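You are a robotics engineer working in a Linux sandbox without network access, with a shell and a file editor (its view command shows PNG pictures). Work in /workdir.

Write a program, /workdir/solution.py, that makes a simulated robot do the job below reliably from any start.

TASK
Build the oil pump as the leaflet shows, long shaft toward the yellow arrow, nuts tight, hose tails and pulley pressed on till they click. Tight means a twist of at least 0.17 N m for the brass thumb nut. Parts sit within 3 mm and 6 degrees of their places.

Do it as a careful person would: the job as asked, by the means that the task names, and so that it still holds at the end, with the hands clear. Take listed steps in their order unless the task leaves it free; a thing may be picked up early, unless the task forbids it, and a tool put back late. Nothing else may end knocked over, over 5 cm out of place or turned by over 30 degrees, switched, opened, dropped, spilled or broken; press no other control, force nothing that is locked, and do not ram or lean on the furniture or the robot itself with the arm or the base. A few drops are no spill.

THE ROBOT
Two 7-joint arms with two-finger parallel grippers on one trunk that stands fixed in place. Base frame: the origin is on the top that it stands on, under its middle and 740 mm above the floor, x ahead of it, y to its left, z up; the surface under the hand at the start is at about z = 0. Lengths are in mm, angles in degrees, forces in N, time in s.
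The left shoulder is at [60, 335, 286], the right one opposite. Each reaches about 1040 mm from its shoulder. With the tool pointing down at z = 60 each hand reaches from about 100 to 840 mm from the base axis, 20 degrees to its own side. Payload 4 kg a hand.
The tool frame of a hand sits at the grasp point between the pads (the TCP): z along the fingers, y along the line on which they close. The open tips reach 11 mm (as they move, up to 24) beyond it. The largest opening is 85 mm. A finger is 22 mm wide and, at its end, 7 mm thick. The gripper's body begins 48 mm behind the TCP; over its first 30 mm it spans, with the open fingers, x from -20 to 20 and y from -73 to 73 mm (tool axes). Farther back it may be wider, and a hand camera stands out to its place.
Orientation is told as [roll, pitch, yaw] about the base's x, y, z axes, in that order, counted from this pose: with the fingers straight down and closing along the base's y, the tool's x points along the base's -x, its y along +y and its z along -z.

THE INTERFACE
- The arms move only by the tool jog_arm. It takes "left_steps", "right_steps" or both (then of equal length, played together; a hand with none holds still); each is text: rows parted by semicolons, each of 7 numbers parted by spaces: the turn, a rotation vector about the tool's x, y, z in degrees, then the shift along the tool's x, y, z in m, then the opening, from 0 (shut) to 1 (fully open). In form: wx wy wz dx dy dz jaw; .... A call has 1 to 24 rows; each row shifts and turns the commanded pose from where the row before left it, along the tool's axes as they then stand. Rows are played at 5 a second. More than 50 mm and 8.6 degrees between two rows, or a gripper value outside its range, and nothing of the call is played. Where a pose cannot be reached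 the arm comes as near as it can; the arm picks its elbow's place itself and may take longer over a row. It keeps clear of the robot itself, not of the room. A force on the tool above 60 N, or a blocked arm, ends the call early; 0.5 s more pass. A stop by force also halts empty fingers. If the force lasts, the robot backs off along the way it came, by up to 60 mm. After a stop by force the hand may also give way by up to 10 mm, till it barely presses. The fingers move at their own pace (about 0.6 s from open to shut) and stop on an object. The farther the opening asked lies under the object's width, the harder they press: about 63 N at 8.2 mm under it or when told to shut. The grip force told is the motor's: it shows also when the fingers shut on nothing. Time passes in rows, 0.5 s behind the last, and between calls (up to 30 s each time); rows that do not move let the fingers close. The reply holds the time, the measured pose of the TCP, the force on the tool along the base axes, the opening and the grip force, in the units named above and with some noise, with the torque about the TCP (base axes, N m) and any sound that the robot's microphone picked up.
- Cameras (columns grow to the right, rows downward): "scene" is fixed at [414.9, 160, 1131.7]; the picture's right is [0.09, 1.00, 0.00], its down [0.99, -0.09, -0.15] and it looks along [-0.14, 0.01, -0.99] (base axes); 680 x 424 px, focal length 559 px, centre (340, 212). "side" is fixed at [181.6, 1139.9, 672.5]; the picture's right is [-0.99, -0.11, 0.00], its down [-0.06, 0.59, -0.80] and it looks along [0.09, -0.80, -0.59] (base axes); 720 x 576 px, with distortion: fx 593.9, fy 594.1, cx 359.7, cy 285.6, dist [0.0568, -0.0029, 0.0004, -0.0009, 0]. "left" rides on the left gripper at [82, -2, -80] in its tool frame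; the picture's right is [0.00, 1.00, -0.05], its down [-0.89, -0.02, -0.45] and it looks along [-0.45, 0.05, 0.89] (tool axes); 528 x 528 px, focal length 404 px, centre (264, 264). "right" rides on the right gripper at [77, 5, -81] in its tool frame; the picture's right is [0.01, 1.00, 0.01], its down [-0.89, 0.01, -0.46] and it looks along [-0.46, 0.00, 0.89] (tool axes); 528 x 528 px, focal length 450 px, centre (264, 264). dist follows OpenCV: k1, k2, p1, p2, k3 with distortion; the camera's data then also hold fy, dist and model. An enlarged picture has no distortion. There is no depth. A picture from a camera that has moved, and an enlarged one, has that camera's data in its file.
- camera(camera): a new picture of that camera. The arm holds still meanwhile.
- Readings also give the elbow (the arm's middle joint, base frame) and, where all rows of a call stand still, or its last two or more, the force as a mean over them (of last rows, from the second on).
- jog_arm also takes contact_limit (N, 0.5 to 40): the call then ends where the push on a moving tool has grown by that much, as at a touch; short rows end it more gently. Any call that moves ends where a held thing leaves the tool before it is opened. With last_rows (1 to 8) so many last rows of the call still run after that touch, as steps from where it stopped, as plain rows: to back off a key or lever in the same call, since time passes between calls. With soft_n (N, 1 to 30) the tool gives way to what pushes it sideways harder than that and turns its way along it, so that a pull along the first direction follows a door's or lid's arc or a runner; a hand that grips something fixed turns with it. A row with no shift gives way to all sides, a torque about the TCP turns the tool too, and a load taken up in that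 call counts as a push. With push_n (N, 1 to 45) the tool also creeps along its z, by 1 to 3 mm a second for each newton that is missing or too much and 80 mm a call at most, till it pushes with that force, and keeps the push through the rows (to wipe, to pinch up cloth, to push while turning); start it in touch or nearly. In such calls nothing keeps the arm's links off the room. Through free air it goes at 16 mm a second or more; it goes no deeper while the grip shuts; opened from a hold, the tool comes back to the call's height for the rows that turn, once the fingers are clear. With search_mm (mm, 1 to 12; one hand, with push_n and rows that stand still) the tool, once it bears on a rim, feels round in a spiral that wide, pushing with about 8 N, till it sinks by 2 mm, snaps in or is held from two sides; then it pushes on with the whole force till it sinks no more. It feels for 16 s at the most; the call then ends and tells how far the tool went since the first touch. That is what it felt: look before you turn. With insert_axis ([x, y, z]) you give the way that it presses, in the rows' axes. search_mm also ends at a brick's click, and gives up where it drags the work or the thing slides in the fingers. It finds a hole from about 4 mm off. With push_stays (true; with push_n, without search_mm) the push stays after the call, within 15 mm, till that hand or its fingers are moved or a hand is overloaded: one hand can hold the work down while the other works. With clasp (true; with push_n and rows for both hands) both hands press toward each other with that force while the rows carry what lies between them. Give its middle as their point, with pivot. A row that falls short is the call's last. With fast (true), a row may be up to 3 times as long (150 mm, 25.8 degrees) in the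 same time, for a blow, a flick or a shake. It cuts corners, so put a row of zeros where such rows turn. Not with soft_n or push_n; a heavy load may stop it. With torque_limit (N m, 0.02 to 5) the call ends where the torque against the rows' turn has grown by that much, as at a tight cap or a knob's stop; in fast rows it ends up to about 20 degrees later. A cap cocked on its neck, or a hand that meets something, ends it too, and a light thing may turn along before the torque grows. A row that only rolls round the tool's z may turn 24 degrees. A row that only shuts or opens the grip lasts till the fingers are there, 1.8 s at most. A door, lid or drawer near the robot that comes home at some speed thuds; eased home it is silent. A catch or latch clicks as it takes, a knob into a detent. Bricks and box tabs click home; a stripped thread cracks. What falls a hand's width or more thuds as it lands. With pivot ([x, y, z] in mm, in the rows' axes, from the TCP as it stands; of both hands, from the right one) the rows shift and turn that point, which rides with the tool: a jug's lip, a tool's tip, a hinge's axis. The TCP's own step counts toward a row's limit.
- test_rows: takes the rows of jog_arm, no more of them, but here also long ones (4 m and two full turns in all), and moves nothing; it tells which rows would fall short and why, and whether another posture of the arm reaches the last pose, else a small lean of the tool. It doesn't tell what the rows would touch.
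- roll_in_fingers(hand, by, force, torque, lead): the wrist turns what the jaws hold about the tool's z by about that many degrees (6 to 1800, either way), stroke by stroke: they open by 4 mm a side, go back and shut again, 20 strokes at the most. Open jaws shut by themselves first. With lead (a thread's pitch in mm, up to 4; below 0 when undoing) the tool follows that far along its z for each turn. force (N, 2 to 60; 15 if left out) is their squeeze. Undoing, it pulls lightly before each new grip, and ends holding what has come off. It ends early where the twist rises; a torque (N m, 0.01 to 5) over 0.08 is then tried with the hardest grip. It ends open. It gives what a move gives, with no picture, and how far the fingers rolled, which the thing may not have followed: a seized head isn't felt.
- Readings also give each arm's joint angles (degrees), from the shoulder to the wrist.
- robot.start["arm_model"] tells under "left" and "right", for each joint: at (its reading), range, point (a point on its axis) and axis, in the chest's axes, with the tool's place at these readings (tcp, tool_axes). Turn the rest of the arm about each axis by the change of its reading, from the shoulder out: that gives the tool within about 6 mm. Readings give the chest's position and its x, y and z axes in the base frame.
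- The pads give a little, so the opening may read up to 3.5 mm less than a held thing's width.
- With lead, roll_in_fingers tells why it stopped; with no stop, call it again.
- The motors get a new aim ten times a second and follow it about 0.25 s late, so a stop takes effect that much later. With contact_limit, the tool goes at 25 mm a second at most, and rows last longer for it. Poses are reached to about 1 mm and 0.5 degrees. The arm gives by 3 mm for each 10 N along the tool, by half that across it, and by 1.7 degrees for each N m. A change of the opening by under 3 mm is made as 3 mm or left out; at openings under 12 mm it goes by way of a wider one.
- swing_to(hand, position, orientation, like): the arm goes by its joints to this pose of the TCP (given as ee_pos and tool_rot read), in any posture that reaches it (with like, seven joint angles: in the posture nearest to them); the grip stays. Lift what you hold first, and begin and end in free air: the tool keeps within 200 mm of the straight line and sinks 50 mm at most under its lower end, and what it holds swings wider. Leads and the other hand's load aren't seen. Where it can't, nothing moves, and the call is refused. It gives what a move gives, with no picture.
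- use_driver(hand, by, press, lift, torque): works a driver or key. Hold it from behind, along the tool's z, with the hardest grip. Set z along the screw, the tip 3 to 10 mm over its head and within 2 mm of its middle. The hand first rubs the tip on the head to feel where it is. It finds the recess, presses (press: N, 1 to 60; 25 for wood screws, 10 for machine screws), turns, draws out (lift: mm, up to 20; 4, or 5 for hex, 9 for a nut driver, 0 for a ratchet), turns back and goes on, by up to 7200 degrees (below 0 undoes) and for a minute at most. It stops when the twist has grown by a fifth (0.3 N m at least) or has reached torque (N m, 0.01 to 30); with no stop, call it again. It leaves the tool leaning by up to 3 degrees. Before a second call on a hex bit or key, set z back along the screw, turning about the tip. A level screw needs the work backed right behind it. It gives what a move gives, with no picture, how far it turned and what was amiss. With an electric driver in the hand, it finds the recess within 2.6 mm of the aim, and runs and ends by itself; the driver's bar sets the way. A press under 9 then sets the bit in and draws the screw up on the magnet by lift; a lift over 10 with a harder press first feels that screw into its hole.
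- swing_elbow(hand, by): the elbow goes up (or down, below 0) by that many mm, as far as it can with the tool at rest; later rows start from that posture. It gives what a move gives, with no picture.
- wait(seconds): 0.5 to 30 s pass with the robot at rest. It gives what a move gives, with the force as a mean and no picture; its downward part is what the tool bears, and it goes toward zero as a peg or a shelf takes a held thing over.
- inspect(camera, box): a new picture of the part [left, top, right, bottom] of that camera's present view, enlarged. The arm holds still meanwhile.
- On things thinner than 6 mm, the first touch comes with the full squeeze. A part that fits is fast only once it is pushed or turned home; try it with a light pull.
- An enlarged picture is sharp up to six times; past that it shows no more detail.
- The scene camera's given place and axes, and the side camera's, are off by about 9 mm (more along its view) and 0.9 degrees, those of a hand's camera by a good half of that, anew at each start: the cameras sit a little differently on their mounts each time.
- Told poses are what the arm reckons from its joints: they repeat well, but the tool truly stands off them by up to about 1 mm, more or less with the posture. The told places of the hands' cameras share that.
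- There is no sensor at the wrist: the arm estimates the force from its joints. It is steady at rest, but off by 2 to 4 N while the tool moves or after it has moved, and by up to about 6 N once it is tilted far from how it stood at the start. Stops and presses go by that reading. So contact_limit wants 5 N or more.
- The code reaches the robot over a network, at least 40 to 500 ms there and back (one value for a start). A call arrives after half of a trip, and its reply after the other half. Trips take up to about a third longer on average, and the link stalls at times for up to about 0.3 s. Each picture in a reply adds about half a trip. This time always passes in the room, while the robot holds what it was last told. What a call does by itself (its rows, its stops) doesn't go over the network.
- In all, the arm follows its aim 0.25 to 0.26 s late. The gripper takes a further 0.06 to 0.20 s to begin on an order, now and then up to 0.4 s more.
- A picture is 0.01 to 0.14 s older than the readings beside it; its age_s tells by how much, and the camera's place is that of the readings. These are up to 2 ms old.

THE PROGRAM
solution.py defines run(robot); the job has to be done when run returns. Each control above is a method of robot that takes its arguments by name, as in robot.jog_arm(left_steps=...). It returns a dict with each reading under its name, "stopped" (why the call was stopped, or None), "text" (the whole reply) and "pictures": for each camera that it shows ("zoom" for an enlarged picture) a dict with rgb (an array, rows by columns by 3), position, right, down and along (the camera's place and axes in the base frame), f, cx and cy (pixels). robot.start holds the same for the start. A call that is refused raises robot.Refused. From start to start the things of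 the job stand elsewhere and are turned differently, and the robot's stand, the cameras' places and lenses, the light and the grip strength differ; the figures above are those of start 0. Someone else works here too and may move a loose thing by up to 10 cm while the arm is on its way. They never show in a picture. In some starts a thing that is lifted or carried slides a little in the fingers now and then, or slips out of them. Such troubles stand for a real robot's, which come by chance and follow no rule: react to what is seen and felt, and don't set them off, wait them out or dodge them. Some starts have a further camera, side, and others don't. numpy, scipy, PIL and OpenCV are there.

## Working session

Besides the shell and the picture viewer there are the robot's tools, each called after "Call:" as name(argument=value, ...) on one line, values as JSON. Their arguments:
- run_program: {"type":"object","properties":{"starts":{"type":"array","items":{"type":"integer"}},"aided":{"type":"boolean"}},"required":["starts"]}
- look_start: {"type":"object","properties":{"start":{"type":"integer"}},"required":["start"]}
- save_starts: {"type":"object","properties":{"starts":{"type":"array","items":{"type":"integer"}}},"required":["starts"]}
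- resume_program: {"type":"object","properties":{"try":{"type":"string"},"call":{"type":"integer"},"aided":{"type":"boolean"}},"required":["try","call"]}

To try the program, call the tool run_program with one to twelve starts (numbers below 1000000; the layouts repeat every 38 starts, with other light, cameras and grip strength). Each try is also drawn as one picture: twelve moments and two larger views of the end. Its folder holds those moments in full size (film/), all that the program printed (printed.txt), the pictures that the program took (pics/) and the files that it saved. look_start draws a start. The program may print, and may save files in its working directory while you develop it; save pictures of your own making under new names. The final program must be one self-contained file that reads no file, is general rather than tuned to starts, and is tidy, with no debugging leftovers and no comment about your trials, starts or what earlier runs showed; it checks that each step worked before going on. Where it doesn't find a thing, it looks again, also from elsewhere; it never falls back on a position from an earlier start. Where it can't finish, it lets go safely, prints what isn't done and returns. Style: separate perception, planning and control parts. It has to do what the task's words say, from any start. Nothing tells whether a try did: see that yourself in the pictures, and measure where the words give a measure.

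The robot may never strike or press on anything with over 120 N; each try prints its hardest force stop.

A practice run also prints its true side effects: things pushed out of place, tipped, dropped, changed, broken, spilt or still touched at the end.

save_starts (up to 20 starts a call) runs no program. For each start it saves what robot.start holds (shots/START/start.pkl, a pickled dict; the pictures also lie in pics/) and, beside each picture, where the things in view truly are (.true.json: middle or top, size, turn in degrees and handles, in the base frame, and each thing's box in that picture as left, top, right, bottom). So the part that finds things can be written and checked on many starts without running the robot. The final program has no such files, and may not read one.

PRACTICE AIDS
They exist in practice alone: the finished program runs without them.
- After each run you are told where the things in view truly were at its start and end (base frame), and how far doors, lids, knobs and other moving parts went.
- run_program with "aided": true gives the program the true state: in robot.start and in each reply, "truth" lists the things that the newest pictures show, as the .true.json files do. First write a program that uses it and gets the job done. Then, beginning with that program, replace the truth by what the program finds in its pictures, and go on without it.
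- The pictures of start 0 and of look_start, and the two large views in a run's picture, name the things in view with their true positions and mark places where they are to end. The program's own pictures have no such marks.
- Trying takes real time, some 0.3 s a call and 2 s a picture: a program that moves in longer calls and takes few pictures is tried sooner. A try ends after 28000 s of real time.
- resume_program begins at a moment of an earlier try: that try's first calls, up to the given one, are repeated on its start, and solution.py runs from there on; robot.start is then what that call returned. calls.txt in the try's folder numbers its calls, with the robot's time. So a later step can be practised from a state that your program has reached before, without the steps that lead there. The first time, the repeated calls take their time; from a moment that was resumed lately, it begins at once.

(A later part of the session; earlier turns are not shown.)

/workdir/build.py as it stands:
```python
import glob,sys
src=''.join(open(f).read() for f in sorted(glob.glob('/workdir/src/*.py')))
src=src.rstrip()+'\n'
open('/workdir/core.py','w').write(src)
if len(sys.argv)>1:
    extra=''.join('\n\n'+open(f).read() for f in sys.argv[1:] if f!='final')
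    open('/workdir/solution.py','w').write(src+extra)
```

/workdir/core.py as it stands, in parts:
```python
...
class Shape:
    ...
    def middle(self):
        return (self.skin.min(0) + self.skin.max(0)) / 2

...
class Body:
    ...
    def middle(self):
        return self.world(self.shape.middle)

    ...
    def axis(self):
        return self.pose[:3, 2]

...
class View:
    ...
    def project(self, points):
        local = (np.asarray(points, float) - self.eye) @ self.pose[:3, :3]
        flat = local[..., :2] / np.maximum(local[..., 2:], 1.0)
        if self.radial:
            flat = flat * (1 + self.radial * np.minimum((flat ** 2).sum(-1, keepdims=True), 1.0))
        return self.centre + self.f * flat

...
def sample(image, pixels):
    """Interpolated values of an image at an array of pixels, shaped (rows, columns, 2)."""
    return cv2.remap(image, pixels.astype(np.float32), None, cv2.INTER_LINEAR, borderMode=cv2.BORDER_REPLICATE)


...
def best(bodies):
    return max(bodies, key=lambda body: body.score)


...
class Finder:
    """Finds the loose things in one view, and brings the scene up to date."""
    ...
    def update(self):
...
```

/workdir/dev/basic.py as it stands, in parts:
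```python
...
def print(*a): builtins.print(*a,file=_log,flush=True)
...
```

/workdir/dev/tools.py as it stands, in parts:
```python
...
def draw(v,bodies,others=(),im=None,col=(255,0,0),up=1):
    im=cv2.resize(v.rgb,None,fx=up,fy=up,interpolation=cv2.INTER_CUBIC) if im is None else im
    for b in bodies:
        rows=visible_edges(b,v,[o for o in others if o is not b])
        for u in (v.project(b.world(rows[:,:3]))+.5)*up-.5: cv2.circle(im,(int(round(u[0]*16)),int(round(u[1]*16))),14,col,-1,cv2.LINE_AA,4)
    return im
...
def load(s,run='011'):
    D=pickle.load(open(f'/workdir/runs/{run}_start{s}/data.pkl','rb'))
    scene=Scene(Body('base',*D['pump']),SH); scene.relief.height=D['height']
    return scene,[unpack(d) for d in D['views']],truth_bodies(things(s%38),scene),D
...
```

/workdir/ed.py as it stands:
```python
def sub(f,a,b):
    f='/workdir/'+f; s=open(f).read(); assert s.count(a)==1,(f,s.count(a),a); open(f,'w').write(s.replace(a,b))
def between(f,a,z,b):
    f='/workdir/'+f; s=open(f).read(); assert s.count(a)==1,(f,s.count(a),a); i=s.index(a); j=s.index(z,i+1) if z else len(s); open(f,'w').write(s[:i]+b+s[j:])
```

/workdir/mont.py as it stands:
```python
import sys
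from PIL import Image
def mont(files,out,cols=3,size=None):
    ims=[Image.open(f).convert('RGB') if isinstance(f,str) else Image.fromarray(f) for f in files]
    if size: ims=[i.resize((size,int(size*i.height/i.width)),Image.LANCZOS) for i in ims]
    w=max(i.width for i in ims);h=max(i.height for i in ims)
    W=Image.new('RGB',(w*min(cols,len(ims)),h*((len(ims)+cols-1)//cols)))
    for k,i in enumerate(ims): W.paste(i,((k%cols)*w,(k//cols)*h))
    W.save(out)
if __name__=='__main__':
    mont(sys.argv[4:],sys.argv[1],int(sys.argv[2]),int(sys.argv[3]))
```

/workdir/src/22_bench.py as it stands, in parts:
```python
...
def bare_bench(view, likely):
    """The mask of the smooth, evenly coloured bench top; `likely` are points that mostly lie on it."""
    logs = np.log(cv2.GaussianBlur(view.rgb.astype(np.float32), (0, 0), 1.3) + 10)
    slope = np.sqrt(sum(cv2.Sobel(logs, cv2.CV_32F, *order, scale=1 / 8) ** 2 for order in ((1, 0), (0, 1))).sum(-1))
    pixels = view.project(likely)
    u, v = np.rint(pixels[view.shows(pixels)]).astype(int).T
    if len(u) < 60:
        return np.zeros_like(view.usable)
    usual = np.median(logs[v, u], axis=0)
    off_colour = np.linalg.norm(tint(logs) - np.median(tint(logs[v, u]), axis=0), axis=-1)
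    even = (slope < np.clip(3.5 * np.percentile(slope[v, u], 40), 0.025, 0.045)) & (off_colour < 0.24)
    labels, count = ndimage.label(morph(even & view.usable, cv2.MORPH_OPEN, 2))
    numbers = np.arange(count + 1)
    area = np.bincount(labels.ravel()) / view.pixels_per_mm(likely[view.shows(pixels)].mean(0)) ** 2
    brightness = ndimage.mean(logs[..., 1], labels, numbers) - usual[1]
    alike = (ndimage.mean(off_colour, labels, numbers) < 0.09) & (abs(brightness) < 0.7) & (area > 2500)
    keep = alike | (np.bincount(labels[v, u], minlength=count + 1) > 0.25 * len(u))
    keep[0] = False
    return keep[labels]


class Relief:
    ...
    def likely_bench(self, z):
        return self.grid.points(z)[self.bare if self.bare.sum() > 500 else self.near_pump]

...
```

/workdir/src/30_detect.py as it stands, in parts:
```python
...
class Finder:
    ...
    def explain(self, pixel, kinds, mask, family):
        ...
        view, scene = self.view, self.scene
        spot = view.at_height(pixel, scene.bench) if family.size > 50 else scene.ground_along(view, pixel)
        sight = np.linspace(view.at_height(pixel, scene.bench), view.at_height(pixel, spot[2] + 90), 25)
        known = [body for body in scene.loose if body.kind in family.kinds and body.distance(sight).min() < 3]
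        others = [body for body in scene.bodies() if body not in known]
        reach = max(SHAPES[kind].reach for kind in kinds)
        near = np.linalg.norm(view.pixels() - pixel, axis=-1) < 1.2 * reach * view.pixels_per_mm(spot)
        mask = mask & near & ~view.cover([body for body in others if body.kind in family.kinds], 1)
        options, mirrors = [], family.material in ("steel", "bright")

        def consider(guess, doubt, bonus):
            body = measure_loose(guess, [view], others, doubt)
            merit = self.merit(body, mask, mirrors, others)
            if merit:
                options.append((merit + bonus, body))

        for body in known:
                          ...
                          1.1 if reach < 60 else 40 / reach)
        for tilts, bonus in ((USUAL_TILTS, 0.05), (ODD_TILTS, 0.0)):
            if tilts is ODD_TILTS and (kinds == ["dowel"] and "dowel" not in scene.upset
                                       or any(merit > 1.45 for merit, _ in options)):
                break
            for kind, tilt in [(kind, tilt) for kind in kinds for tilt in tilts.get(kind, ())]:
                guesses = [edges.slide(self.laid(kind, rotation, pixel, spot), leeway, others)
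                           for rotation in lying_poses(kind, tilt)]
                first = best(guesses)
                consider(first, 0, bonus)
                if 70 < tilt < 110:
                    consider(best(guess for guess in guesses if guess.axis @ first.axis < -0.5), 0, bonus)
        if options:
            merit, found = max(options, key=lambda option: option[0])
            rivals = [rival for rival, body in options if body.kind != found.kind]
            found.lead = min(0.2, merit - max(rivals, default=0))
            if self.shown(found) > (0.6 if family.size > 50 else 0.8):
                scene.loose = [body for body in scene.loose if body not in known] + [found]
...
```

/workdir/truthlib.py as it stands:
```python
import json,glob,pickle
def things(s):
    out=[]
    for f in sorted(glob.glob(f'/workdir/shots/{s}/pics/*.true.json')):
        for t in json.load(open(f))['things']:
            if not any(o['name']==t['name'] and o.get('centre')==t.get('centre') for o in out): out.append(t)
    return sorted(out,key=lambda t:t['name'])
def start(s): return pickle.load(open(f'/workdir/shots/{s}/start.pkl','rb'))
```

```bash
cd /workdir && export OMP_NUM_THREADS=1 && python3 - <<'E'
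from ed import *
sub('src/22_bench.py','''    alike = (ndimage.mean(off_colour, labels, numbers) < 0.09) & (abs(brightness) < 0.7) & (area > 2500)
''','''    alike = ((ndimage.mean(off_colour, labels, numbers) < 0.1) & (area > 2500)
             & (abs(brightness) < np.where(area > 4e4, 0.7, 0.35)))
''')
E
python3 build.py; cd dev; cat > d8.py <<'E'
from tools import *
scene,V,T,D=load(5); v=V[2]; bare=bare_bench(v,scene.relief.likely_bench(scene.bench)); u,w=369,467
F=Finder(v,bare,scene); j=F.merit; ims=[]
crop=lambda a:cv2.resize(a[w-50:w+50,u-50:u+50],None,fx=3,fy=3)
def J(b,*a):
    r=j(b,*a)
    if np.linalg.norm(v.project(b.middle)-(u,w))<50 and b.kind=='hose tail':
        print(round(b.score,2),b.axis.round(2),b.middle.round(1),np.round(getattr(b,'trace',0),2)); ims.append(draw(v,[b],up=3)[3*w-150:3*w+150,3*u-150:3*u+150])
    return r
F.merit=J; F.update()
print([(t.middle.round(1),t.axis.round(2)) for t in T if t.kind=='hose tail'])
mont(ims,'/workdir/v/a.png',4,300)
E
python3 d8.py
```

```text
0.13 [-0.21  0.97 -0.1 ] [ 744.  -293.8    7.7] [0.25 0.27 0.4  0.83]
0.17 [ 0.21 -0.97 -0.1 ] [ 758.1 -286.2    6.4] [0.5  0.53 0.19 0.79]
0.2 [ 0. -0.  1.] [ 755.6 -280.6   19. ] [0.48 0.96 0.   0.72]
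0.23 [-0.93 -0.18  0.31] [ 751.3 -282.5    9.3] [0.94 0.97 0.   0.95]
0.21 [0.93 0.18 0.31] [ 750.6 -284.2   10.5] [0.79 0.82 0.   0.92]
[(array([ 751. , -284. ,    6.4]), array([-0.96, -0.24, -0.1 ])), (array([ 798. , -356. ,    6.4]), array([ 0.1 ,  0.99, -0.1 ]))]
```

View /workdir/v/a.png

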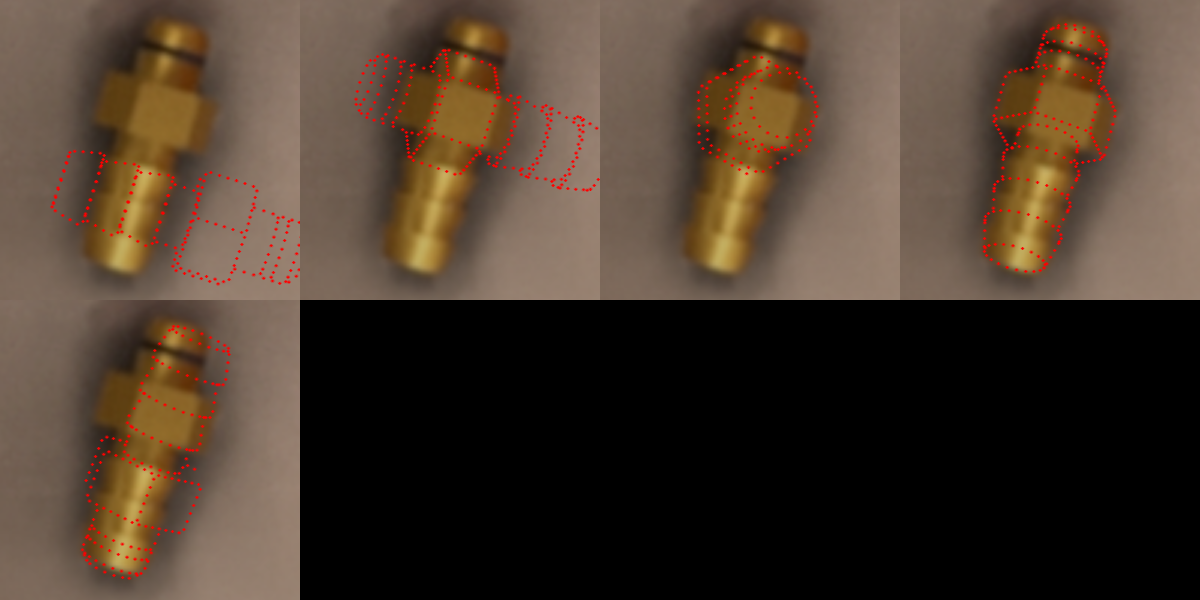

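```bash
cd /workdir && export OMP_NUM_THREADS=1 && python3 - <<'E'
from ed import *
f='src/30_detect.py'
sub(f,'''                first = best(guesses)
''','''                for guess in () if mirrors else guesses:
                    guess.score *= sample(shade, view.project(guess.skin)[None]).mean() ** 2
                first = best(guesses)
''')
sub(f,'options, mirrors = [], family.material in ("steel", "bright")','options, mirrors, shade = [], family.material in ("steel", "bright"), mask.astype(np.float32)')
E
python3 build.py; cd dev; python3 d8.py; (timeout 560 python3 d3.py f > /tmp/d3f.txt 2>&1 &) 
```

```text
0.37 [-0.97 -0.23 -0.1 ] [ 751.7 -282.6    6.4] [0.93 0.98 0.   0.95]
0.21 [ 0.97  0.22 -0.1 ] [ 750.9 -282.8    7.7] [0.84 0.87 0.   0.94]
0.2 [ 0. -0.  1.] [ 755.6 -280.6   19. ] [0.48 0.96 0.   0.72]
0.23 [-0.93 -0.18  0.31] [ 751.3 -282.5    9.3] [0.94 0.97 0.   0.95]
0.22 [0.91 0.28 0.31] [ 750.3 -282.6   10.5] [0.84 0.86 0.   0.95]
[(array([ 751. , -284. ,    6.4]), array([-0.96, -0.24, -0.1 ])), (array([ 798. , -356. ,    6.4]), array([ 0.1 ,  0.99, -0.1 ]))]
```

```bash
cd /workdir/runs && ls | tr '\n' ' '; for d in 009*; do echo $d; grep -E "=====|touch|pressed|searched|rolled|seat|loose|held" $d/log.txt | grep -v jog_ | grep -v " roll " | cut -d' ' -f3- | cut -c1-110 | sed 's/  */ /g' | awk '/=====/{printf "\n"} {printf "%s | ", $0}' | cut -c1-520 | sed -n '2p;4p;6,10p;14,16p'; done; ls 009*0
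```

```text
003_start0 004_start0 005_start0 006_start24 006_start3 006_start34 007_start0 008_start0 009_start0 009_start10 010_start18 010_start36 011_start10 011_start11 011_start13 011_start18 011_start19 011_start2 011_start24 011_start25 011_start3 011_start34 011_start36 011_start5 009_start0
===== bush (18, 0) | loose [ 0.52 0.68 -0.02 -0. 0. 0.02] 0.781 | held [-1.81 0.55 2.14] [-0.03 0.03 0.01] 0.775 | touch [18.62 -0.41 -5.52] | seat [ 18.08 -0.01 -12.41] 0.676 [(array([ 19.01, 0.54, -12.86]), 0), (array([-438.24, 41.95, -32.94]),  | 
===== dowel (52, 0) | loose [-0.53 0.19 -0.01 0. -0. 0.01] 0.698 | held [-0.84 -0.54 0.8 ] [-0.12 -0.27 0.02] 0.616 | touch [52.05 0.07 -3.84] | searched [ 52.42 -0.35 -10. ] | seat [52. -0. -9.42] 0.126 [(array([-332.23, 116.08, -26.93]), 0), (array([50.9 , -0.14, -7.91]), 3)] | 
===== case (0, 0) | loose [ 0.32 0.2 -0.02 -0. 0. -0.37] 0.384 | held [-1.14 -0.17 2.14] [-0.1 0.16 -0.07] 0.878 | touch [ 0.17 -0.66 33.42] | searched [0.93 0.28 0.45] | seat [0.03 0.08 0.16] 0.362 [(array([0.53, 0.95, 2.03]), 0)] | 
===== long gear (18, 0) | loose [-0.13 0.17 -0.04 0. -0. 0.05] 0.803 | held [-0.41 -0.21 0.9 ] [ 0.26 0.64 -0.04] 0.769 | touch [ 17.31 0.15 -11.91] | seat [ 18. 0.03 -11.06] 0.794 [(array([ 18.08, 0.67, -11.32]), 0)] | 
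===== short gear (-18, 0) | loose [-0.1 -0.32 -0.03 0. 0. -0.59] 0.785 | held [-0.13 0.06 0.19] [0.26 0.34 0.08] 0.793 | touch [-18.44 -0.35 -11.68] | seat [-18.09 -0.17 -11.99] 0.625 [(array([-18.72, -0.68, -11.34]), 0)] | 
===== cover (0, 0) | loose [-0.04 -1.71 -0.02 -0. -0. 0.74] 0.272 | held [-1.95 -0.28 2.4 ] [-0.11 -0. -0.97] 0.509 | touch [ 0.04 -1.63 22.31] | searched [ 0.73 -1.29 19.35] | seat [ 0.17 0.03 19.63] 0.482 [(array([ 0.47, -0.59, 22.43]), 0)] | 
===== nut (50, 34) | loose [-0.71 -0.67 -0.03 -0. 0. 0.03] 0.799 | held [-1.5 0.04 1.3 ] [-0.01 0.24 -0.01] 0.748 | touch [50.46 32.85 38.39] | rolled [49.7 33.12 35.64] | rolled [49.77 33.87 33.84] | rolled [49.64 33.85 32.15] | seat [49.9 34.06 31.56] 0.664 [(array([50.15, 34.14, 32.24]), 0), (array([458.18, 111.35, -32.23]), 0), (arra | 
===== hose tail (0, 32) | loose [ 0.29 -0.11 -0.61 0.2 0.2 0.65] 0.687 | held [-0.5 -0.26 1.48] [ 0.05 -0.84 -0.14] 0.647 | touch [ 0.48 32.14 24.13] | pressed [ 0.54 31.88 20.3 ] | seat [ 0.01 31.99 23.03] 0.389 [(array([-0.95, 31.03, 24.44]), 0), (array([ 38.02, -90.99, -45.31]), 96)] | 
===== hose tail (0, -32) | 
===== pulley (18, 0) | loose [ 0.44 -0.77 -0.03 0. 0. 0.04] 0.814 | held [-0.83 -0.38 0.49] [0.02 0.1 0.02] 0.808 | touch [18.71 -0.32 64.34] | pressed [23.84 -2.44 45.31] | seat [18.06 -0.06 61.64] 0.786 [(array([18.64, -0.29, 62.76]), 0)] | 
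009_start10
===== bush (18, 0) | loose [ 0.45 0.06 -0.05 -0. 0. 0.05] 0.852 | held [-0.28 0.21 0.62] [ 0.26 -0.17 0.01] 0.837 | touch [17.99 -0.23 -5.57] | seat [ 17.93 -0.11 -12.79] 0.922 [(array([ 16.83, -0.71, -12.84]), 0), (array([-368.81, -69.81, -33.09]),  | 
===== dowel (52, 0) | loose [-0.32 -0.14 0.01 0. -0. -0.01] 0.676 | held [ 0.26 -0.33 -0.37] [ 0.22 0.09 -0.04] 0.595 | touch [51.04 0.43 -2.59] | searched [51.26 0.39 -8.56] | seat [52.03 0.08 -7.18] 0.839 [(array([51.47, -0.1 , -6.67]), 1), (array([-347.93, 45.84, -26.92]), 0)] | 
===== case (0, 0) | loose [-1.15 -0.08 -0.04 0. 0. 0.28] 0.887 | held [0.27 0.09 0.47] [-0.02 0.11 0.01] 0.768 | touch [0.14 0.28 0.61] | seat [0.08 0.13 0.64] 0.803 [(array([-0.03, -0.98, 0.84]), 0)] | 
===== long gear (18, 0) | loose [ 0.29 -0.28 0.01 -0. -0. -0.35] 0.653 | held [-0.04 0.44 0.27] [ 0.03 0.03 -0.03] 0.717 | touch [ 18.01 -0.41 -11.78] | seat [ 18.11 -0.08 -12.37] 0.374 [(array([ 17.94, -0.57, -11.53]), 0)] | 
===== short gear (-18, 0) | loose [-0.3 -0.75 0.04 0. 0. 0.48] 0.814 | held [ 0.3 0.01 -0.22] [-0.51 0.12 -0.28] 0.761 | touch [-18.3 -0.27 -11.18] | searched [-18.79 -0.02 -11.48] | seat [-18.05 -0.02 -12.75] 0.881 [(array([-18.51, -0.52, -11.73]), 0)] | 
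===== cover (0, 0) | loose [-0.63 1.12 -0.09 -0. -0. 1.07] 0.579 | held [-0.16 0. 0.05] [ 0.27 -0.06 -0.12] 0.56 | touch [ 0.21 0.5 21.19] | seat [ 0.11 -0.14 20.2 ] 0.566 [(array([-0.3 , -1. , 21.19]), 0)] | 
===== nut (50, 34) | 
===== hose tail (0, 32) | loose [-0.18 0.69 -0.19 0.28 -0.08 0.51] 0.794 | held [0.23 0.21 0.46] [0.03 0.09 0.02] 0.713 | touch [-0.22 31.17 33.49] | pressed [-0.13 33.43 23.03] | seat [ 0.03 32.03 23.22] 0.593 [(array([-314.99, 193.09, -45.37]), 96), (array([-1.05, 33.02, 23.47]), 0)] | 
===== hose tail (0, -32) | 
===== pulley (18, 0) | loose [ 0.86 -0.91 -0.07 0. 0. 0.08] 0.874 | held [-0.28 0.04 0.24] [-0.1 -0.05 0.05] 0.771 | touch [18.77 -0.28 64.16] | pressed [19.03 -0.46 62.64] | seat [18.06 0.1 61.5 ] 0.661 [(array([17.44, -0.45, 62.93]), 0)] | 
009_start0:
calls.txt
d032_bush_loose.jpg
d036_bush_grip.jpg
d041_bush_held.jpg
d042_bush_pump.jpg
d047_bush_seat.jpg
d051_bush_loose.jpg
d055_bush_grip.jpg
d060_bush_held.jpg
d061_bush_pump.jpg
d066_bush_seat.jpg
d068_dowel_loose.jpg
d072_dowel_grip.jpg
d075_dowel_held.jpg
d076_dowel_pump.jpg
d082_dowel_seat.jpg
d088_dowel_loose.jpg
d092_dowel_grip.jpg
d097_dowel_held.jpg
d098_dowel_pump.jpg
d104_dowel_seat.jpg
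d109_case_loose.jpg
d113_case_grip.jpg
d116_case_held.jpg
d117_case_pump.jpg
d123_case_seat.jpg
d126_longgear_loose.jpg
d130_longgear_grip.jpg
d135_longgear_held.jpg
d136_longgear_pump.jpg
d141_longgear_seat.jpg
d143_shortgear_loose.jpg
d147_shortgear_grip.jpg
d150_shortgear_held.jpg
d151_shortgear_pump.jpg
d156_shortgear_seat.jpg
d161_cover_loose.jpg
d165_cover_grip.jpg
d168_cover_held.jpg
d169_cover_pump.jpg
d175_cover_seat.jpg
d180_nut_loose.jpg
d184_nut_grip.jpg
d187_nut_held.jpg
d188_nut_pump.jpg
d192_nut_roll.jpg
d194_nut_roll.jpg
d196_nut_roll.jpg
d199_nut_seat.jpg
d203_nut_loose.jpg
d207_nut_grip.jpg
d210_nut_held.jpg
d211_nut_pump.jpg
d215_nut_roll.jpg
d217_nut_roll.jpg
d219_nut_roll.jpg
d222_nut_seat.jpg
d226_nut_loose.jpg
d230_nut_grip.jpg
d233_nut_held.jpg
d234_nut_pump.jpg
d238_nut_roll.jpg
d240_nut_roll.jpg
d242_nut_roll.jpg
d245_nut_seat.jpg
d249_nut_loose.jpg
d253_nut_grip.jpg
d256_nut_held.jpg
d257_nut_pump.jpg
d261_nut_roll.jpg
d263_nut_roll.jpg
d265_nut_roll.jpg
d268_nut_seat.jpg
d273_hosetail_loose.jpg
d277_hosetail_grip.jpg
d280_hosetail_held.jpg
d281_hosetail_pump.jpg
d287_hosetail_seat.jpg
d290_pulley_loose.jpg
d294_pulley_grip.jpg
d299_pulley_held.jpg
d300_pulley_pump.jpg
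d306_pulley_seat.jpg
film
film.png
log.txt
pics
printed.txt
solution.py

009_start10:
calls.txt
d025_bush_loose.jpg
d029_bush_grip.jpg
d032_bush_held.jpg
d033_bush_pump.jpg
d038_bush_seat.jpg
d040_bush_loose.jpg
d044_bush_grip.jpg
d048_bush_held.jpg
d049_bush_pump.jpg
d054_bush_seat.jpg
d056_dowel_loose.jpg
d060_dowel_grip.jpg
d063_dowel_held.jpg
d064_dowel_pump.jpg
d070_dowel_seat.jpg
d072_dowel_loose.jpg
d076_dowel_grip.jpg
d079_dowel_held.jpg
d080_dowel_pump.jpg
d086_dowel_seat.jpg
d089_case_loose.jpg
d093_case_grip.jpg
d099_case_held.jpg
d100_case_pump.jpg
d105_case_seat.jpg
d110_longgear_loose.jpg
d114_longgear_grip.jpg
d117_longgear_held.jpg
d118_longgear_pump.jpg
d123_longgear_seat.jpg
d125_shortgear_loose.jpg
d129_shortgear_grip.jpg
d132_shortgear_held.jpg
d133_shortgear_pump.jpg
d139_shortgear_seat.jpg
d144_cover_loose.jpg
d148_cover_grip.jpg
d151_cover_held.jpg
d152_cover_pump.jpg
d157_cover_seat.jpg
d159_nut_loose.jpg
d163_nut_grip.jpg
d166_nut_held.jpg
d167_nut_pump.jpg
d171_nut_roll.jpg
d173_nut_roll.jpg
d175_nut_roll.jpg
d178_nut_seat.jpg
d184_hosetail_loose.jpg
d188_hosetail_grip.jpg
d193_hosetail_held.jpg
d194_hosetail_pump.jpg
d200_hosetail_seat.jpg
d202_pulley_loose.jpg
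d206_pulley_grip.jpg
d209_pulley_held.jpg
d210_pulley_pump.jpg
d216_pulley_seat.jpg
film
film.png
log.txt
pics
printed.txt
solution.py
```

```bash
cd /workdir/runs && grep -E " roll " 009_start0/log.txt | head -4 | cut -c1-600; grep -E "snap" 009_start0/log.txt | head -3 | cut -c1-500; grep -E "search_mm" 009_start0/log.txt | head -3 | cut -c1-600
```

```text
564 #191    roll l 1 {'by': 720, 'lead': 1.0, 'torque': 0.25} t 361.7 [302.8, 320.0, 97.9] [-0.6, -0.7, -0.4] F [1.7, 0.7, 3.7] M [0.0, 0.23, -0.01] o 34.8 0.0 q3 -77.3  fingers rolled: 720.0 | strokes: 5
642 #193    roll l 1 {'by': 1800, 'lead': 1.0, 'torque': 0.25} t 422.0 [301.8, 319.6, 96.2] [1.0, -0.6, -80.8] F [1.4, 1.7, 0.2] M [-0.2, 0.43, 0.1] o 32.8 0.0 q3 -95.7  fingers rolled: 800.0 | strokes: 5
737 #195    roll l 1 {'by': 1800, 'lead': 1.0, 'torque': 0.25} t 474.9 [302.2, 320.0, 94.6] [-0.4, -1.0, -33.3] F [2.9, 0.6, 0.6] M [-0.3, 0.55, -0.06] o 32.8 0.1 q3 -86.9 the twist at the wrist rose to the torque asked for fingers rolled: 515.0 | strokes: 5 | stopped: the twist at the wrist rose to the torque asked for
810 #214    roll l 1 {'by': 720, 'lead': 1.0, 'torque': 0.25} t 546.0 [355.2, 217.6, 98.5] [0.6, -0.7, -15.2] F [0.3, 1.2, 2.1] M [-0.25, 0.04, 0.11] o 32.8 0.1 q3 -56.5  fingers rolled: 720.0 | strokes: 5
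1421 #284    jog_ l 12 {'push_n': 42} t 1056.0 [304.3, 250.2, 88.2] [-0.5, -59.7, 105.4] F [-0.7, -1.7, 40.7] M [0.2, 0.06, -0.06] o 11.7 62.4 q3 -14.1  heard: snap
1512 #303    jog_ r 12 {'push_n': 42} t 1089.2 [333.7, 290.6, 98.1] [0.2, 1.4, -120.4] F [0.0, -2.1, 34.2] M [-0.57, 0.38, 0.14] o 45.2 60.2 q3 -0.6  heard: snap
126 #79    jog_ l 8 {'push_n': 20, 'search_mm': 3} t 132.0 [336.1, 315.5, 70.3] [-3.3, 0.1, -180.0] F [0.6, 0.6, -0.4] M [-0.11, 0.04, 0.05] o 9.6 62.1 q3 8.6 stopped in row 8 (left hand): it sank and bears again, or is held from two sides; the commanded pose is now the measured one the left tool went since the first touch: [-0.2, -2.1, -4.6] | stopped in row 8 (left hand): it sank and bears again, or is held from two sides; the commanded pose is now the measured one
164 #101    jog_ r 8 {'push_n': 20, 'search_mm': 3} t 171.7 [324.1, 222.2, 72.6] [0.3, -0.2, -120.5] F [-1.0, 0.9, 2.8] M [-0.15, -0.26, 0.03] o 9.1 63.1 q3 -1.8 stopped in row 8 (right hand): it sank and bears again, or is held from two sides; the commanded pose is now the measured one the right tool went since the first touch: [0.9, 1.7, -5.8] | stopped in row 8 (right hand): it sank and bears again, or is held from two sides; the commanded pose is now the measured one
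200 #120    jog_ l 8 {'push_n': 20, 'search_mm': 3} t 200.0 [333.7, 315.4, 60.0] [-0.4, 0.0, 173.5] F [1.2, 2.3, 0.8] M [-0.65, 0.44, -0.1] o 22.4 62.8 q3 -5.4 stopped in row 8 (left hand): it sank and bears again, or is held from two sides; the commanded pose is now the measured one the left tool went since the first touch: [-1.0, 0.1, -30.0] | stopped in row 8 (left hand): it sank and bears again, or is held from two sides; the commanded pose is now the measured one
```

```bash
cd /workdir/runs && grep -A3 -E "push_n': 42" 009_start10/log.txt | cut -c1-200; cat /tmp/d3f.txt
```

```text
580 #197    jog_ r 12 {'push_n': 42} t 479.6 [218.9, 237.1, 84.6] [0.3, -61.1, 29.1] F [-5.1, -17.3, 42.2] M [0.05, -0.01, 0.42] o 12.4 83.2 q3 -0.2  heard: snap
580 #197 pressed [-0.13 33.43 23.03]
584 #198    jog_ r 1  t 481.2 [219.0, 237.0, 84.6] [0.2, -60.9, 29.1] F [3.9, -2.1, -1.2] M [0.41, 0.07, 0.49] o 20.8 0.2 q3 -0.3  
586 #199    jog_ r 3  t 482.4 [221.5, 237.7, 105.0] [0.0, -60.1, 29.4] F [3.9, -0.4, -3.3] M [0.57, 0.04, 0.23] o 20.8 0.1 q3 -0.8  
--
620 #213    jog_ r 12 {'push_n': 42} t 502.1 [268.8, 267.8, 108.9] [0.3, 0.2, -105.2] F [-6.1, -16.5, 41.5] M [-0.35, 0.09, 0.06] o 46.4 82.9 q3 4.3  heard: snap
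620 #213 pressed [19.03 -0.46 62.64]
624 #214    jog_ r 1  t 503.8 [268.6, 267.4, 108.8] [0.4, 0.0, -105.2] F [-0.6, -0.7, -0.7] M [0.27, 0.01, -0.02] o 56.1 0.1 q3 4.2  
625 #215    jog_ r 4  t 505.1 [268.7, 267.0, 124.2] [0.4, 0.0, -105.2] F [0.3, -0.9, -2.5] M [0.12, 0.08, 0.0] o 56.1 0.0 q3 4.0  
```

```bash
cd /workdir/runs && grep -A3 -E "push_n': 42" 009_start0/log.txt | cut -c1-140; grep -B3 -A1 -E "seat" 009_start10/log.txt | grep jog_ | cut -c1-75 | head -24;  grep -A6 -E "#215 " 009_start10/log.txt | cut -c1-140; tail -5 009_start10/calls.txt | cut -c1-400
```

```text
1421 #284    jog_ l 12 {'push_n': 42} t 1056.0 [304.3, 250.2, 88.2] [-0.5, -59.7, 105.4] F [-0.7, -1.7, 40.7] M [0.2, 0.06, -0.06] o 11.7 62
1421 #284 pressed [ 0.54 31.88 20.3 ]
1446 #285    jog_ l 1  t 1057.4 [302.5, 250.1, 89.0] [0.0, -59.9, 105.1] F [-4.2, 0.6, 5.4] M [-0.28, -0.11, -0.05] o 19.5 0.1 q3 -14.1  
1464 #286    jog_ l 3  t 1058.6 [303.5, 252.4, 119.7] [-0.5, -57.6, 105.4] F [0.2, 3.4, 1.9] M [-0.31, -0.01, -0.21] o 20.0 0.0 q3 -15.1  
--
1512 #303    jog_ r 12 {'push_n': 42} t 1089.2 [333.7, 290.6, 98.1] [0.2, 1.4, -120.4] F [0.0, -2.1, 34.2] M [-0.57, 0.38, 0.14] o 45.2 60.2
1512 #303 pressed [23.84 -2.44 45.31]
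1522 #304    jog_ r 1  t 1091.0 [334.3, 289.5, 97.0] [0.4, 1.4, -120.5] F [3.2, 0.3, -1.0] M [-0.24, 0.24, 0.03] o 53.6 0.1 q3 -0.6  
1526 #305    jog_ r 3  t 1092.2 [331.2, 287.0, 116.7] [0.4, 0.3, -120.5] F [-0.2, 3.4, 0.8] M [-0.51, 0.14, -0.02] o 53.6 0.1 q3 -0.7  
60 #36    jog_ r 1  t 72.1 [268.1, 267.5, 48.7] [0.5, 0.0, -105.2] F [-0.6,
61 #37    jog_ r 3  t 73.3 [268.6, 267.4, 93.8] [0.5, 0.0, -105.2] F [0.8, 
82 #52    jog_ r 1  t 91.4 [269.9, 230.8, 49.7] [-0.6, -0.1, -105.0] F [0.7
82 #53    jog_ r 3  t 92.6 [268.6, 231.7, 94.3] [-0.6, -0.1, -105.0] F [0.6
103 #68    jog_ r 1  t 110.8 [266.3, 300.2, 63.4] [0.5, 0.5, -105.1] F [0.4
104 #69    jog_ r 4  t 112.2 [266.6, 299.7, 108.3] [0.5, 0.5, -105.1] F [-0
134 #84    jog_ r 1  t 139.8 [270.2, 195.7, 60.5] [0.3, 2.8, -104.8] F [0.4
135 #85    jog_ r 3  t 140.9 [270.3, 195.3, 106.1] [0.3, 3.0, -104.8] F [0.
165 #103    jog_ l 1  t 167.9 [300.6, 232.7, 51.9] [0.0, -0.6, 92.1] F [-0.
166 #104    jog_ l 4  t 169.3 [300.4, 232.2, 97.5] [-0.1, -0.5, 92.1] F [-1
193 #121    jog_ r 1  t 193.8 [273.2, 264.6, 73.2] [-0.3, -29.3, 150.2] F [
194 #122    jog_ r 3  t 195.0 [273.4, 264.3, 117.7] [-0.3, -29.2, 150.2] F 
248 #137    jog_ r 1  t 229.2 [269.3, 229.2, 72.2] [-1.3, -15.1, 119.8] F [
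249 #138    jog_ r 3  t 230.3 [264.2, 227.1, 110.8] [-0.5, -14.6, 121.0] F 
282 #155    jog_ l 1  t 257.1 [267.1, 248.3, 77.3] [-0.3, -15.3, -177.8] F 
283 #156    jog_ l 3  t 258.2 [267.0, 248.6, 122.7] [-0.3, -15.2, -177.8] F
519 #176    jog_ l 1  t 433.7 [303.6, 200.6, 89.5] [-0.2, -0.1, 42.7] F [-2
520 #177    jog_ l 3  t 434.9 [303.5, 200.6, 134.5] [-0.2, -0.1, 42.7] F [0
584 #198    jog_ r 1  t 481.2 [219.0, 237.0, 84.6] [0.2, -60.9, 29.1] F [3.
586 #199    jog_ r 3  t 482.4 [221.5, 237.7, 105.0] [0.0, -60.1, 29.4] F [3
624 #214    jog_ r 1  t 503.8 [268.6, 267.4, 108.8] [0.4, 0.0, -105.2] F [-
625 #215    jog_ r 4  t 505.1 [268.7, 267.0, 124.2] [0.4, 0.0, -105.2] F [0
627 #217    jog_ r 5  t 507.7 [269.9, 267.0, 329.1] [0.1, -0.2, -105.3] F [
625 #215    jog_ r 4  t 505.1 [268.7, 267.0, 124.2] [0.4, 0.0, -105.2] F [0.3, -0.9, -2.5] M [0.12, 0.08, 0.0] o 56.1 0.0 q3 4.0  
625 #216 seat [18.06  0.1  61.5 ] 0.661 [(array([17.44, -0.45, 62.93]), 0)]
627 #217    jog_ r 5  t 507.7 [269.9, 267.0, 329.1] [0.1, -0.2, -105.3] F [-0.8, -0.1, -0.6] M [0.21, -0.09, 0.05] o 56.1 0.2 q3 3.4  
629 #218    swin r 1 {'position': [451.84, 50.52, 361.84], 'orientation': [0.24, 0.11, -155.86], 'like': [44.2, 33.8, 0.0, 49.7, 0.3, 96.5, 
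631 #219    swin r 1 {'position': [390.0, -329.36, 330.0], 'orientation': [-0.0, 0.0, 120.0], 'like': [-0.1, 3.1, 0.0, 99.1, -0.0, 77.8, -59
633 #220    jog_ r 2  t 515.2 [390.3, -330.0, 325.8] [-0.1, 0.0, 120.1] F [-0.9, -1.4, -1.0] M [0.33, -0.12, 0.01] o 56.1 0.1 q3 4.3  
216 505.2 s inspect
217 507.7 s jog_arm
218 510.6 s swing_to
219 513.5 s swing_to
220 515.2 s jog_arm
```

```bash
cd /workdir && grep -A1 "push_stays" runs/011_start2/log.txt | cut -c1-150; cat > solution.py <<'E'
def run(robot):
    def jog(rows,jaw,**k):
        r=robot.jog_arm(right_steps='; '.join('0 0 0 0 0 %f %f'%(d/1000,jaw) for d in rows),**k)
        print(rows[0],len(rows),k,r['right_ee_pos'],r['right_force'],r['stopped'],[l for l in r['text'].split('\n') if not l.startswith(('left_','right_','t:','chest'))])
    jog([0]*6,0,push_n=45)
    jog([0]*4,0,push_n=45)
    jog([0],.66)
    jog([-1],.66); jog([-1],.66); jog([-3],.66); jog([-15],.66); jog([-15]*2,.66)
E
```

```text
38 #18    jog_ l 4 {'push_n': 8, 'push_stays': True} t 37.0 [293.8, -24.8, 48.5] [0.0, 0.0, 120.6] F [-2.5, -0.5, 8.7] M [0.53, -0.16, -0.06] o 7.6 0.
42 #19    jog_ l 4  t 39.3 [293.4, -24.8, 106.1] [0.1, 0.1, 120.5] F [-2.4, 0.1, -1.5] M [-0.02, -0.46, -0.11] o 7.6 0.1 q3 -19.2  
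--
83 #40    jog_ r 4 {'push_n': 8, 'push_stays': True} t 82.0 [293.4, -22.9, 48.5] [0.0, 0.0, -124.5] F [-0.5, 0.4, 6.6] M [-0.07, 0.07, 0.21] o 7.6 0.0
85 #41    jog_ r 3  t 84.0 [295.0, -24.0, 105.9] [0.1, 0.1, -124.5] F [0.0, 0.7, 0.0] M [-0.11, 0.08, -0.03] o 7.6 0.0 q3 -18.4  
```

Call:
resume_program(try="009_start10", call=212)

```text
start 10: the program ran to its end; ended at 508 s after 8 calls; force stops 0; side effects: none; picture: runs/012_start10/film.png
truly, at the start (base frame, mm): gear case middle [207.0, 719.0, 1.0], turned 98.0 degrees; pump cover middle [260.0, 501.0, 3.0], turned -68.0 degrees; long shaft gear middle [87.0, 242.0, 33.0], turned 13.0 degrees; short shaft gear middle [86.0, 73.0, 13.0], turned -162.0 degrees; bronze bush middle [378.0, 269.0, -3.0], turned 120.0 degrees; dowel pin middle [237.0, -51.0, 17.0], turned -90.0 degrees; bronze bush middle [352.0, -112.0, -3.0], turned 100.0 degrees; dowel pin middle [237.0, -96.0, 17.0], turned -90.0 degrees; hose tail middle [92.0, -69.0, -1.0], turned -88.0 degrees; hose tail middle [373.0, 142.0, -1.0], turned -61.0 degrees; brass thumb nut middle [18.0, 465.0, 1.0], turned -143.0 degrees; brass thumb nut middle [434.0, 542.0, 1.0], turned -2.0 degrees; brass thumb nut middle [331.0, 648.0, 1.0], turned 134.0 degrees; brass thumb nut middle [368.0, 332.0, 1.0], turned 144.0 degrees; belt pulley middle [404.0, 32.0, -2.0], turned 145.0 degrees; parts block middle [261.0, -6.0, -1.0], turned -90.0 degrees
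truly, at the end (base frame, mm): gear case middle [269.0, 248.0, 34.0], turned -88.0 degrees; pump cover middle [269.0, 248.0, 57.0], turned -88.0 degrees; long shaft gear middle [269.0, 266.0, 54.0], turned 58.0 degrees; short shaft gear middle [270.0, 231.0, 34.0], turned 107.0 degrees; bronze bush middle [269.0, 266.0, 17.0], turned -103.0 degrees; dowel pin middle [267.0, 300.0, 37.0], turned -89.0 degrees; bronze bush middle [270.0, 231.0, 17.0], turned -134.0 degrees; dowel pin middle [271.0, 197.0, 31.0], turned 15.0 degrees; hose tail middle [92.0, -69.0, -1.0], turned -88.0 degrees; hose tail middle [238.0, 247.0, 67.0], turned -150.0 degrees; brass thumb nut middle [18.0, 465.0, 1.0], turned -143.0 degrees; brass thumb nut middle [305.0, 200.0, 65.0], turned 140.0 degrees; brass thumb nut middle [331.0, 648.0, 1.0], turned 134.0 degrees; brass thumb nut middle [368.0, 332.0, 1.0], turned 144.0 degrees; belt pulley middle [269.0, 266.0, 93.0], turned 56.0 degrees; parts block middle [260.0, -6.0, -1.0], turned -90.0 degrees
0 6 {'push_n': 45} [268.6, 267.9, 109.2] [-6.5, -16.8, 44.6] None ["right joints allow a turn about the tool's z of: [200.0, -190.0]", 'heard: snap']
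0 4 {'push_n': 45} [268.6, 267.9, 109.2] [-6.7, -17.7, 46.0] None ["right joints allow a turn about the tool's z of: [200.0, -190.0]"]
0 1 {} [268.4, 267.5, 109.1] [-1.0, -1.1, -0.9] None ["right joints allow a turn about the tool's z of: [200.0, -190.0]"]
-1 1 {} [268.7, 267.5, 80.0] [-1.1, -0.3, -2.5] None ["right joints allow a turn about the tool's z of: [200.0, -190.0]"]
-1 1 {} [268.6, 266.4, 79.3] [0.1, -1.6, -2.6] None ["right joints allow a turn about the tool's z of: [200.0, -190.0]"]
-3 1 {} [268.4, 267.2, 82.9] [-0.7, -1.3, -3.1] None ["right joints allow a turn about the tool's z of: [200.0, -190.0]"]
-15 1 {} [268.3, 266.4, 97.3] [-0.3, -0.4, -1.2] None ["right joints allow a turn about the tool's z of: [200.0, -190.0]"]
-15 2 {} [268.7, 267.7, 128.5] [-1.7, -0.5, -0.7] None ["right joints allow a turn about the tool's z of: [200.0, -190.0]"]
```

```bash
cd /workdir
cat > solution.py <<'E'
def run(robot):
    def jog(w,jaw,n=1,**k):
        r=robot.jog_arm(left_steps='; '.join(['0 0 %f 0 0 0 %f'%(w,jaw)]*n),**k)
        return r
    def show(r): return '%s/%s%s'%(r['left_tool_rot'][2],r['left_moment'][2],''.join(l for l in r['text'].split('\n') if 'heard' in l or 'stop' in l or 'rolled' in l))
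    def nut():
        r=robot.camera(camera='left'); return [(t['centre'][2],t['yaw']) for t in r.get('truth',[]) if 'nut' in t['name'] and t['centre'][2]>30]
    print(show(jog(0,.39,3)),nut(),show(jog(0,0)),show(jog(0,0,3)))
    for i in range(8):
        print([show(jog(1 if i<3 else 4,0)) for _ in range(5)],nut())
E
```

```text
(no output)
```

Call:
resume_program(try="009_start10", call=176, aided=true)

```text
start 10: the program ran to its end; ended at 470 s after 52 calls; force stops 0; side effects: gp nut1 is still touched; picture: runs/013_start10/film.png
truly, at the start (base frame, mm): gear case middle [207.0, 719.0, 1.0], turned 98.0 degrees; pump cover middle [260.0, 501.0, 3.0], turned -68.0 degrees; long shaft gear middle [87.0, 242.0, 33.0], turned 13.0 degrees; short shaft gear middle [86.0, 73.0, 13.0], turned -162.0 degrees; bronze bush middle [378.0, 269.0, -3.0], turned 120.0 degrees; dowel pin middle [237.0, -51.0, 17.0], turned -90.0 degrees; bronze bush middle [352.0, -112.0, -3.0], turned 100.0 degrees; dowel pin middle [237.0, -96.0, 17.0], turned -90.0 degrees; hose tail middle [92.0, -69.0, -1.0], turned -88.0 degrees; hose tail middle [373.0, 142.0, -1.0], turned -61.0 degrees; brass thumb nut middle [18.0, 465.0, 1.0], turned -143.0 degrees; brass thumb nut middle [434.0, 542.0, 1.0], turned -2.0 degrees; brass thumb nut middle [331.0, 648.0, 1.0], turned 134.0 degrees; brass thumb nut middle [368.0, 332.0, 1.0], turned 144.0 degrees; belt pulley middle [404.0, 32.0, -2.0], turned 145.0 degrees; parts block middle [261.0, -6.0, -1.0], turned -90.0 degrees
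truly, at the end (base frame, mm): gear case middle [269.0, 248.0, 34.0], turned -88.0 degrees; pump cover middle [269.0, 248.0, 57.0], turned -88.0 degrees; long shaft gear middle [269.0, 266.0, 54.0], turned 58.0 degrees; short shaft gear middle [270.0, 231.0, 34.0], turned 107.0 degrees; bronze bush middle [268.0, 266.0, 17.0], turned -104.0 degrees; dowel pin middle [268.0, 300.0, 37.0], turned -89.0 degrees; bronze bush middle [270.0, 231.0, 17.0], turned -134.0 degrees; dowel pin middle [271.0, 197.0, 31.0], turned 15.0 degrees; hose tail middle [92.0, -69.0, -1.0], turned -88.0 degrees; hose tail middle [373.0, 142.0, -1.0], turned -61.0 degrees; brass thumb nut middle [18.0, 465.0, 1.0], turned -143.0 degrees; brass thumb nut middle [305.0, 200.0, 65.0], turned 72.0 degrees; brass thumb nut middle [331.0, 648.0, 1.0], turned 134.0 degrees; brass thumb nut middle [368.0, 332.0, 1.0], turned 144.0 degrees; belt pulley middle [404.0, 32.0, -2.0], turned 145.0 degrees; parts block middle [260.0, -6.0, -1.0], turned -90.0 degrees
42.7/-0.03 [(65.0, 140.0)] 42.7/-0.09 42.6/-0.24
['42.0/0.16', '41.2/0.27', '40.3/0.23', '39.1/0.21', '38.2/0.16'] [(65.0, 138.0)]
['37.3/0.07', '36.1/0.15', '35.2/0.26', '34.3/0.38', '33.1/0.09'] [(65.0, 134.0)]
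['32.3/0.26', '31.1/0.15', '30.3/0.33', '29.1/0.13', '28.4/0.45'] [(65.0, 132.0)]
['24.7/0.44', '20.5/0.56', '16.5/0.23', '12.9/0.59', '8.8/0.53'] [(65.0, 120.0)]
['5.0/0.45', '0.8/0.61', '-2.9/0.33', '-7.0/1.01', '-11.0/1.02'] [(65.0, 103.0)]
['-14.9/0.25', '-18.6/0.39', '-22.3/0.94', '-26.5/1.39', '-29.9/1.4'] [(65.0, 86.0)]
['-34.1/0.89', '-37.8/0.95', '-41.2/1.63', '-45.4/1.51', '-49.9/1.45'] [(65.0, 75.0)]
['-53.8/1.35', '-57.9/1.32', '-62.3/1.14', '-66.5/1.03', '-70.9/0.86'] [(65.0, 72.0)]
```

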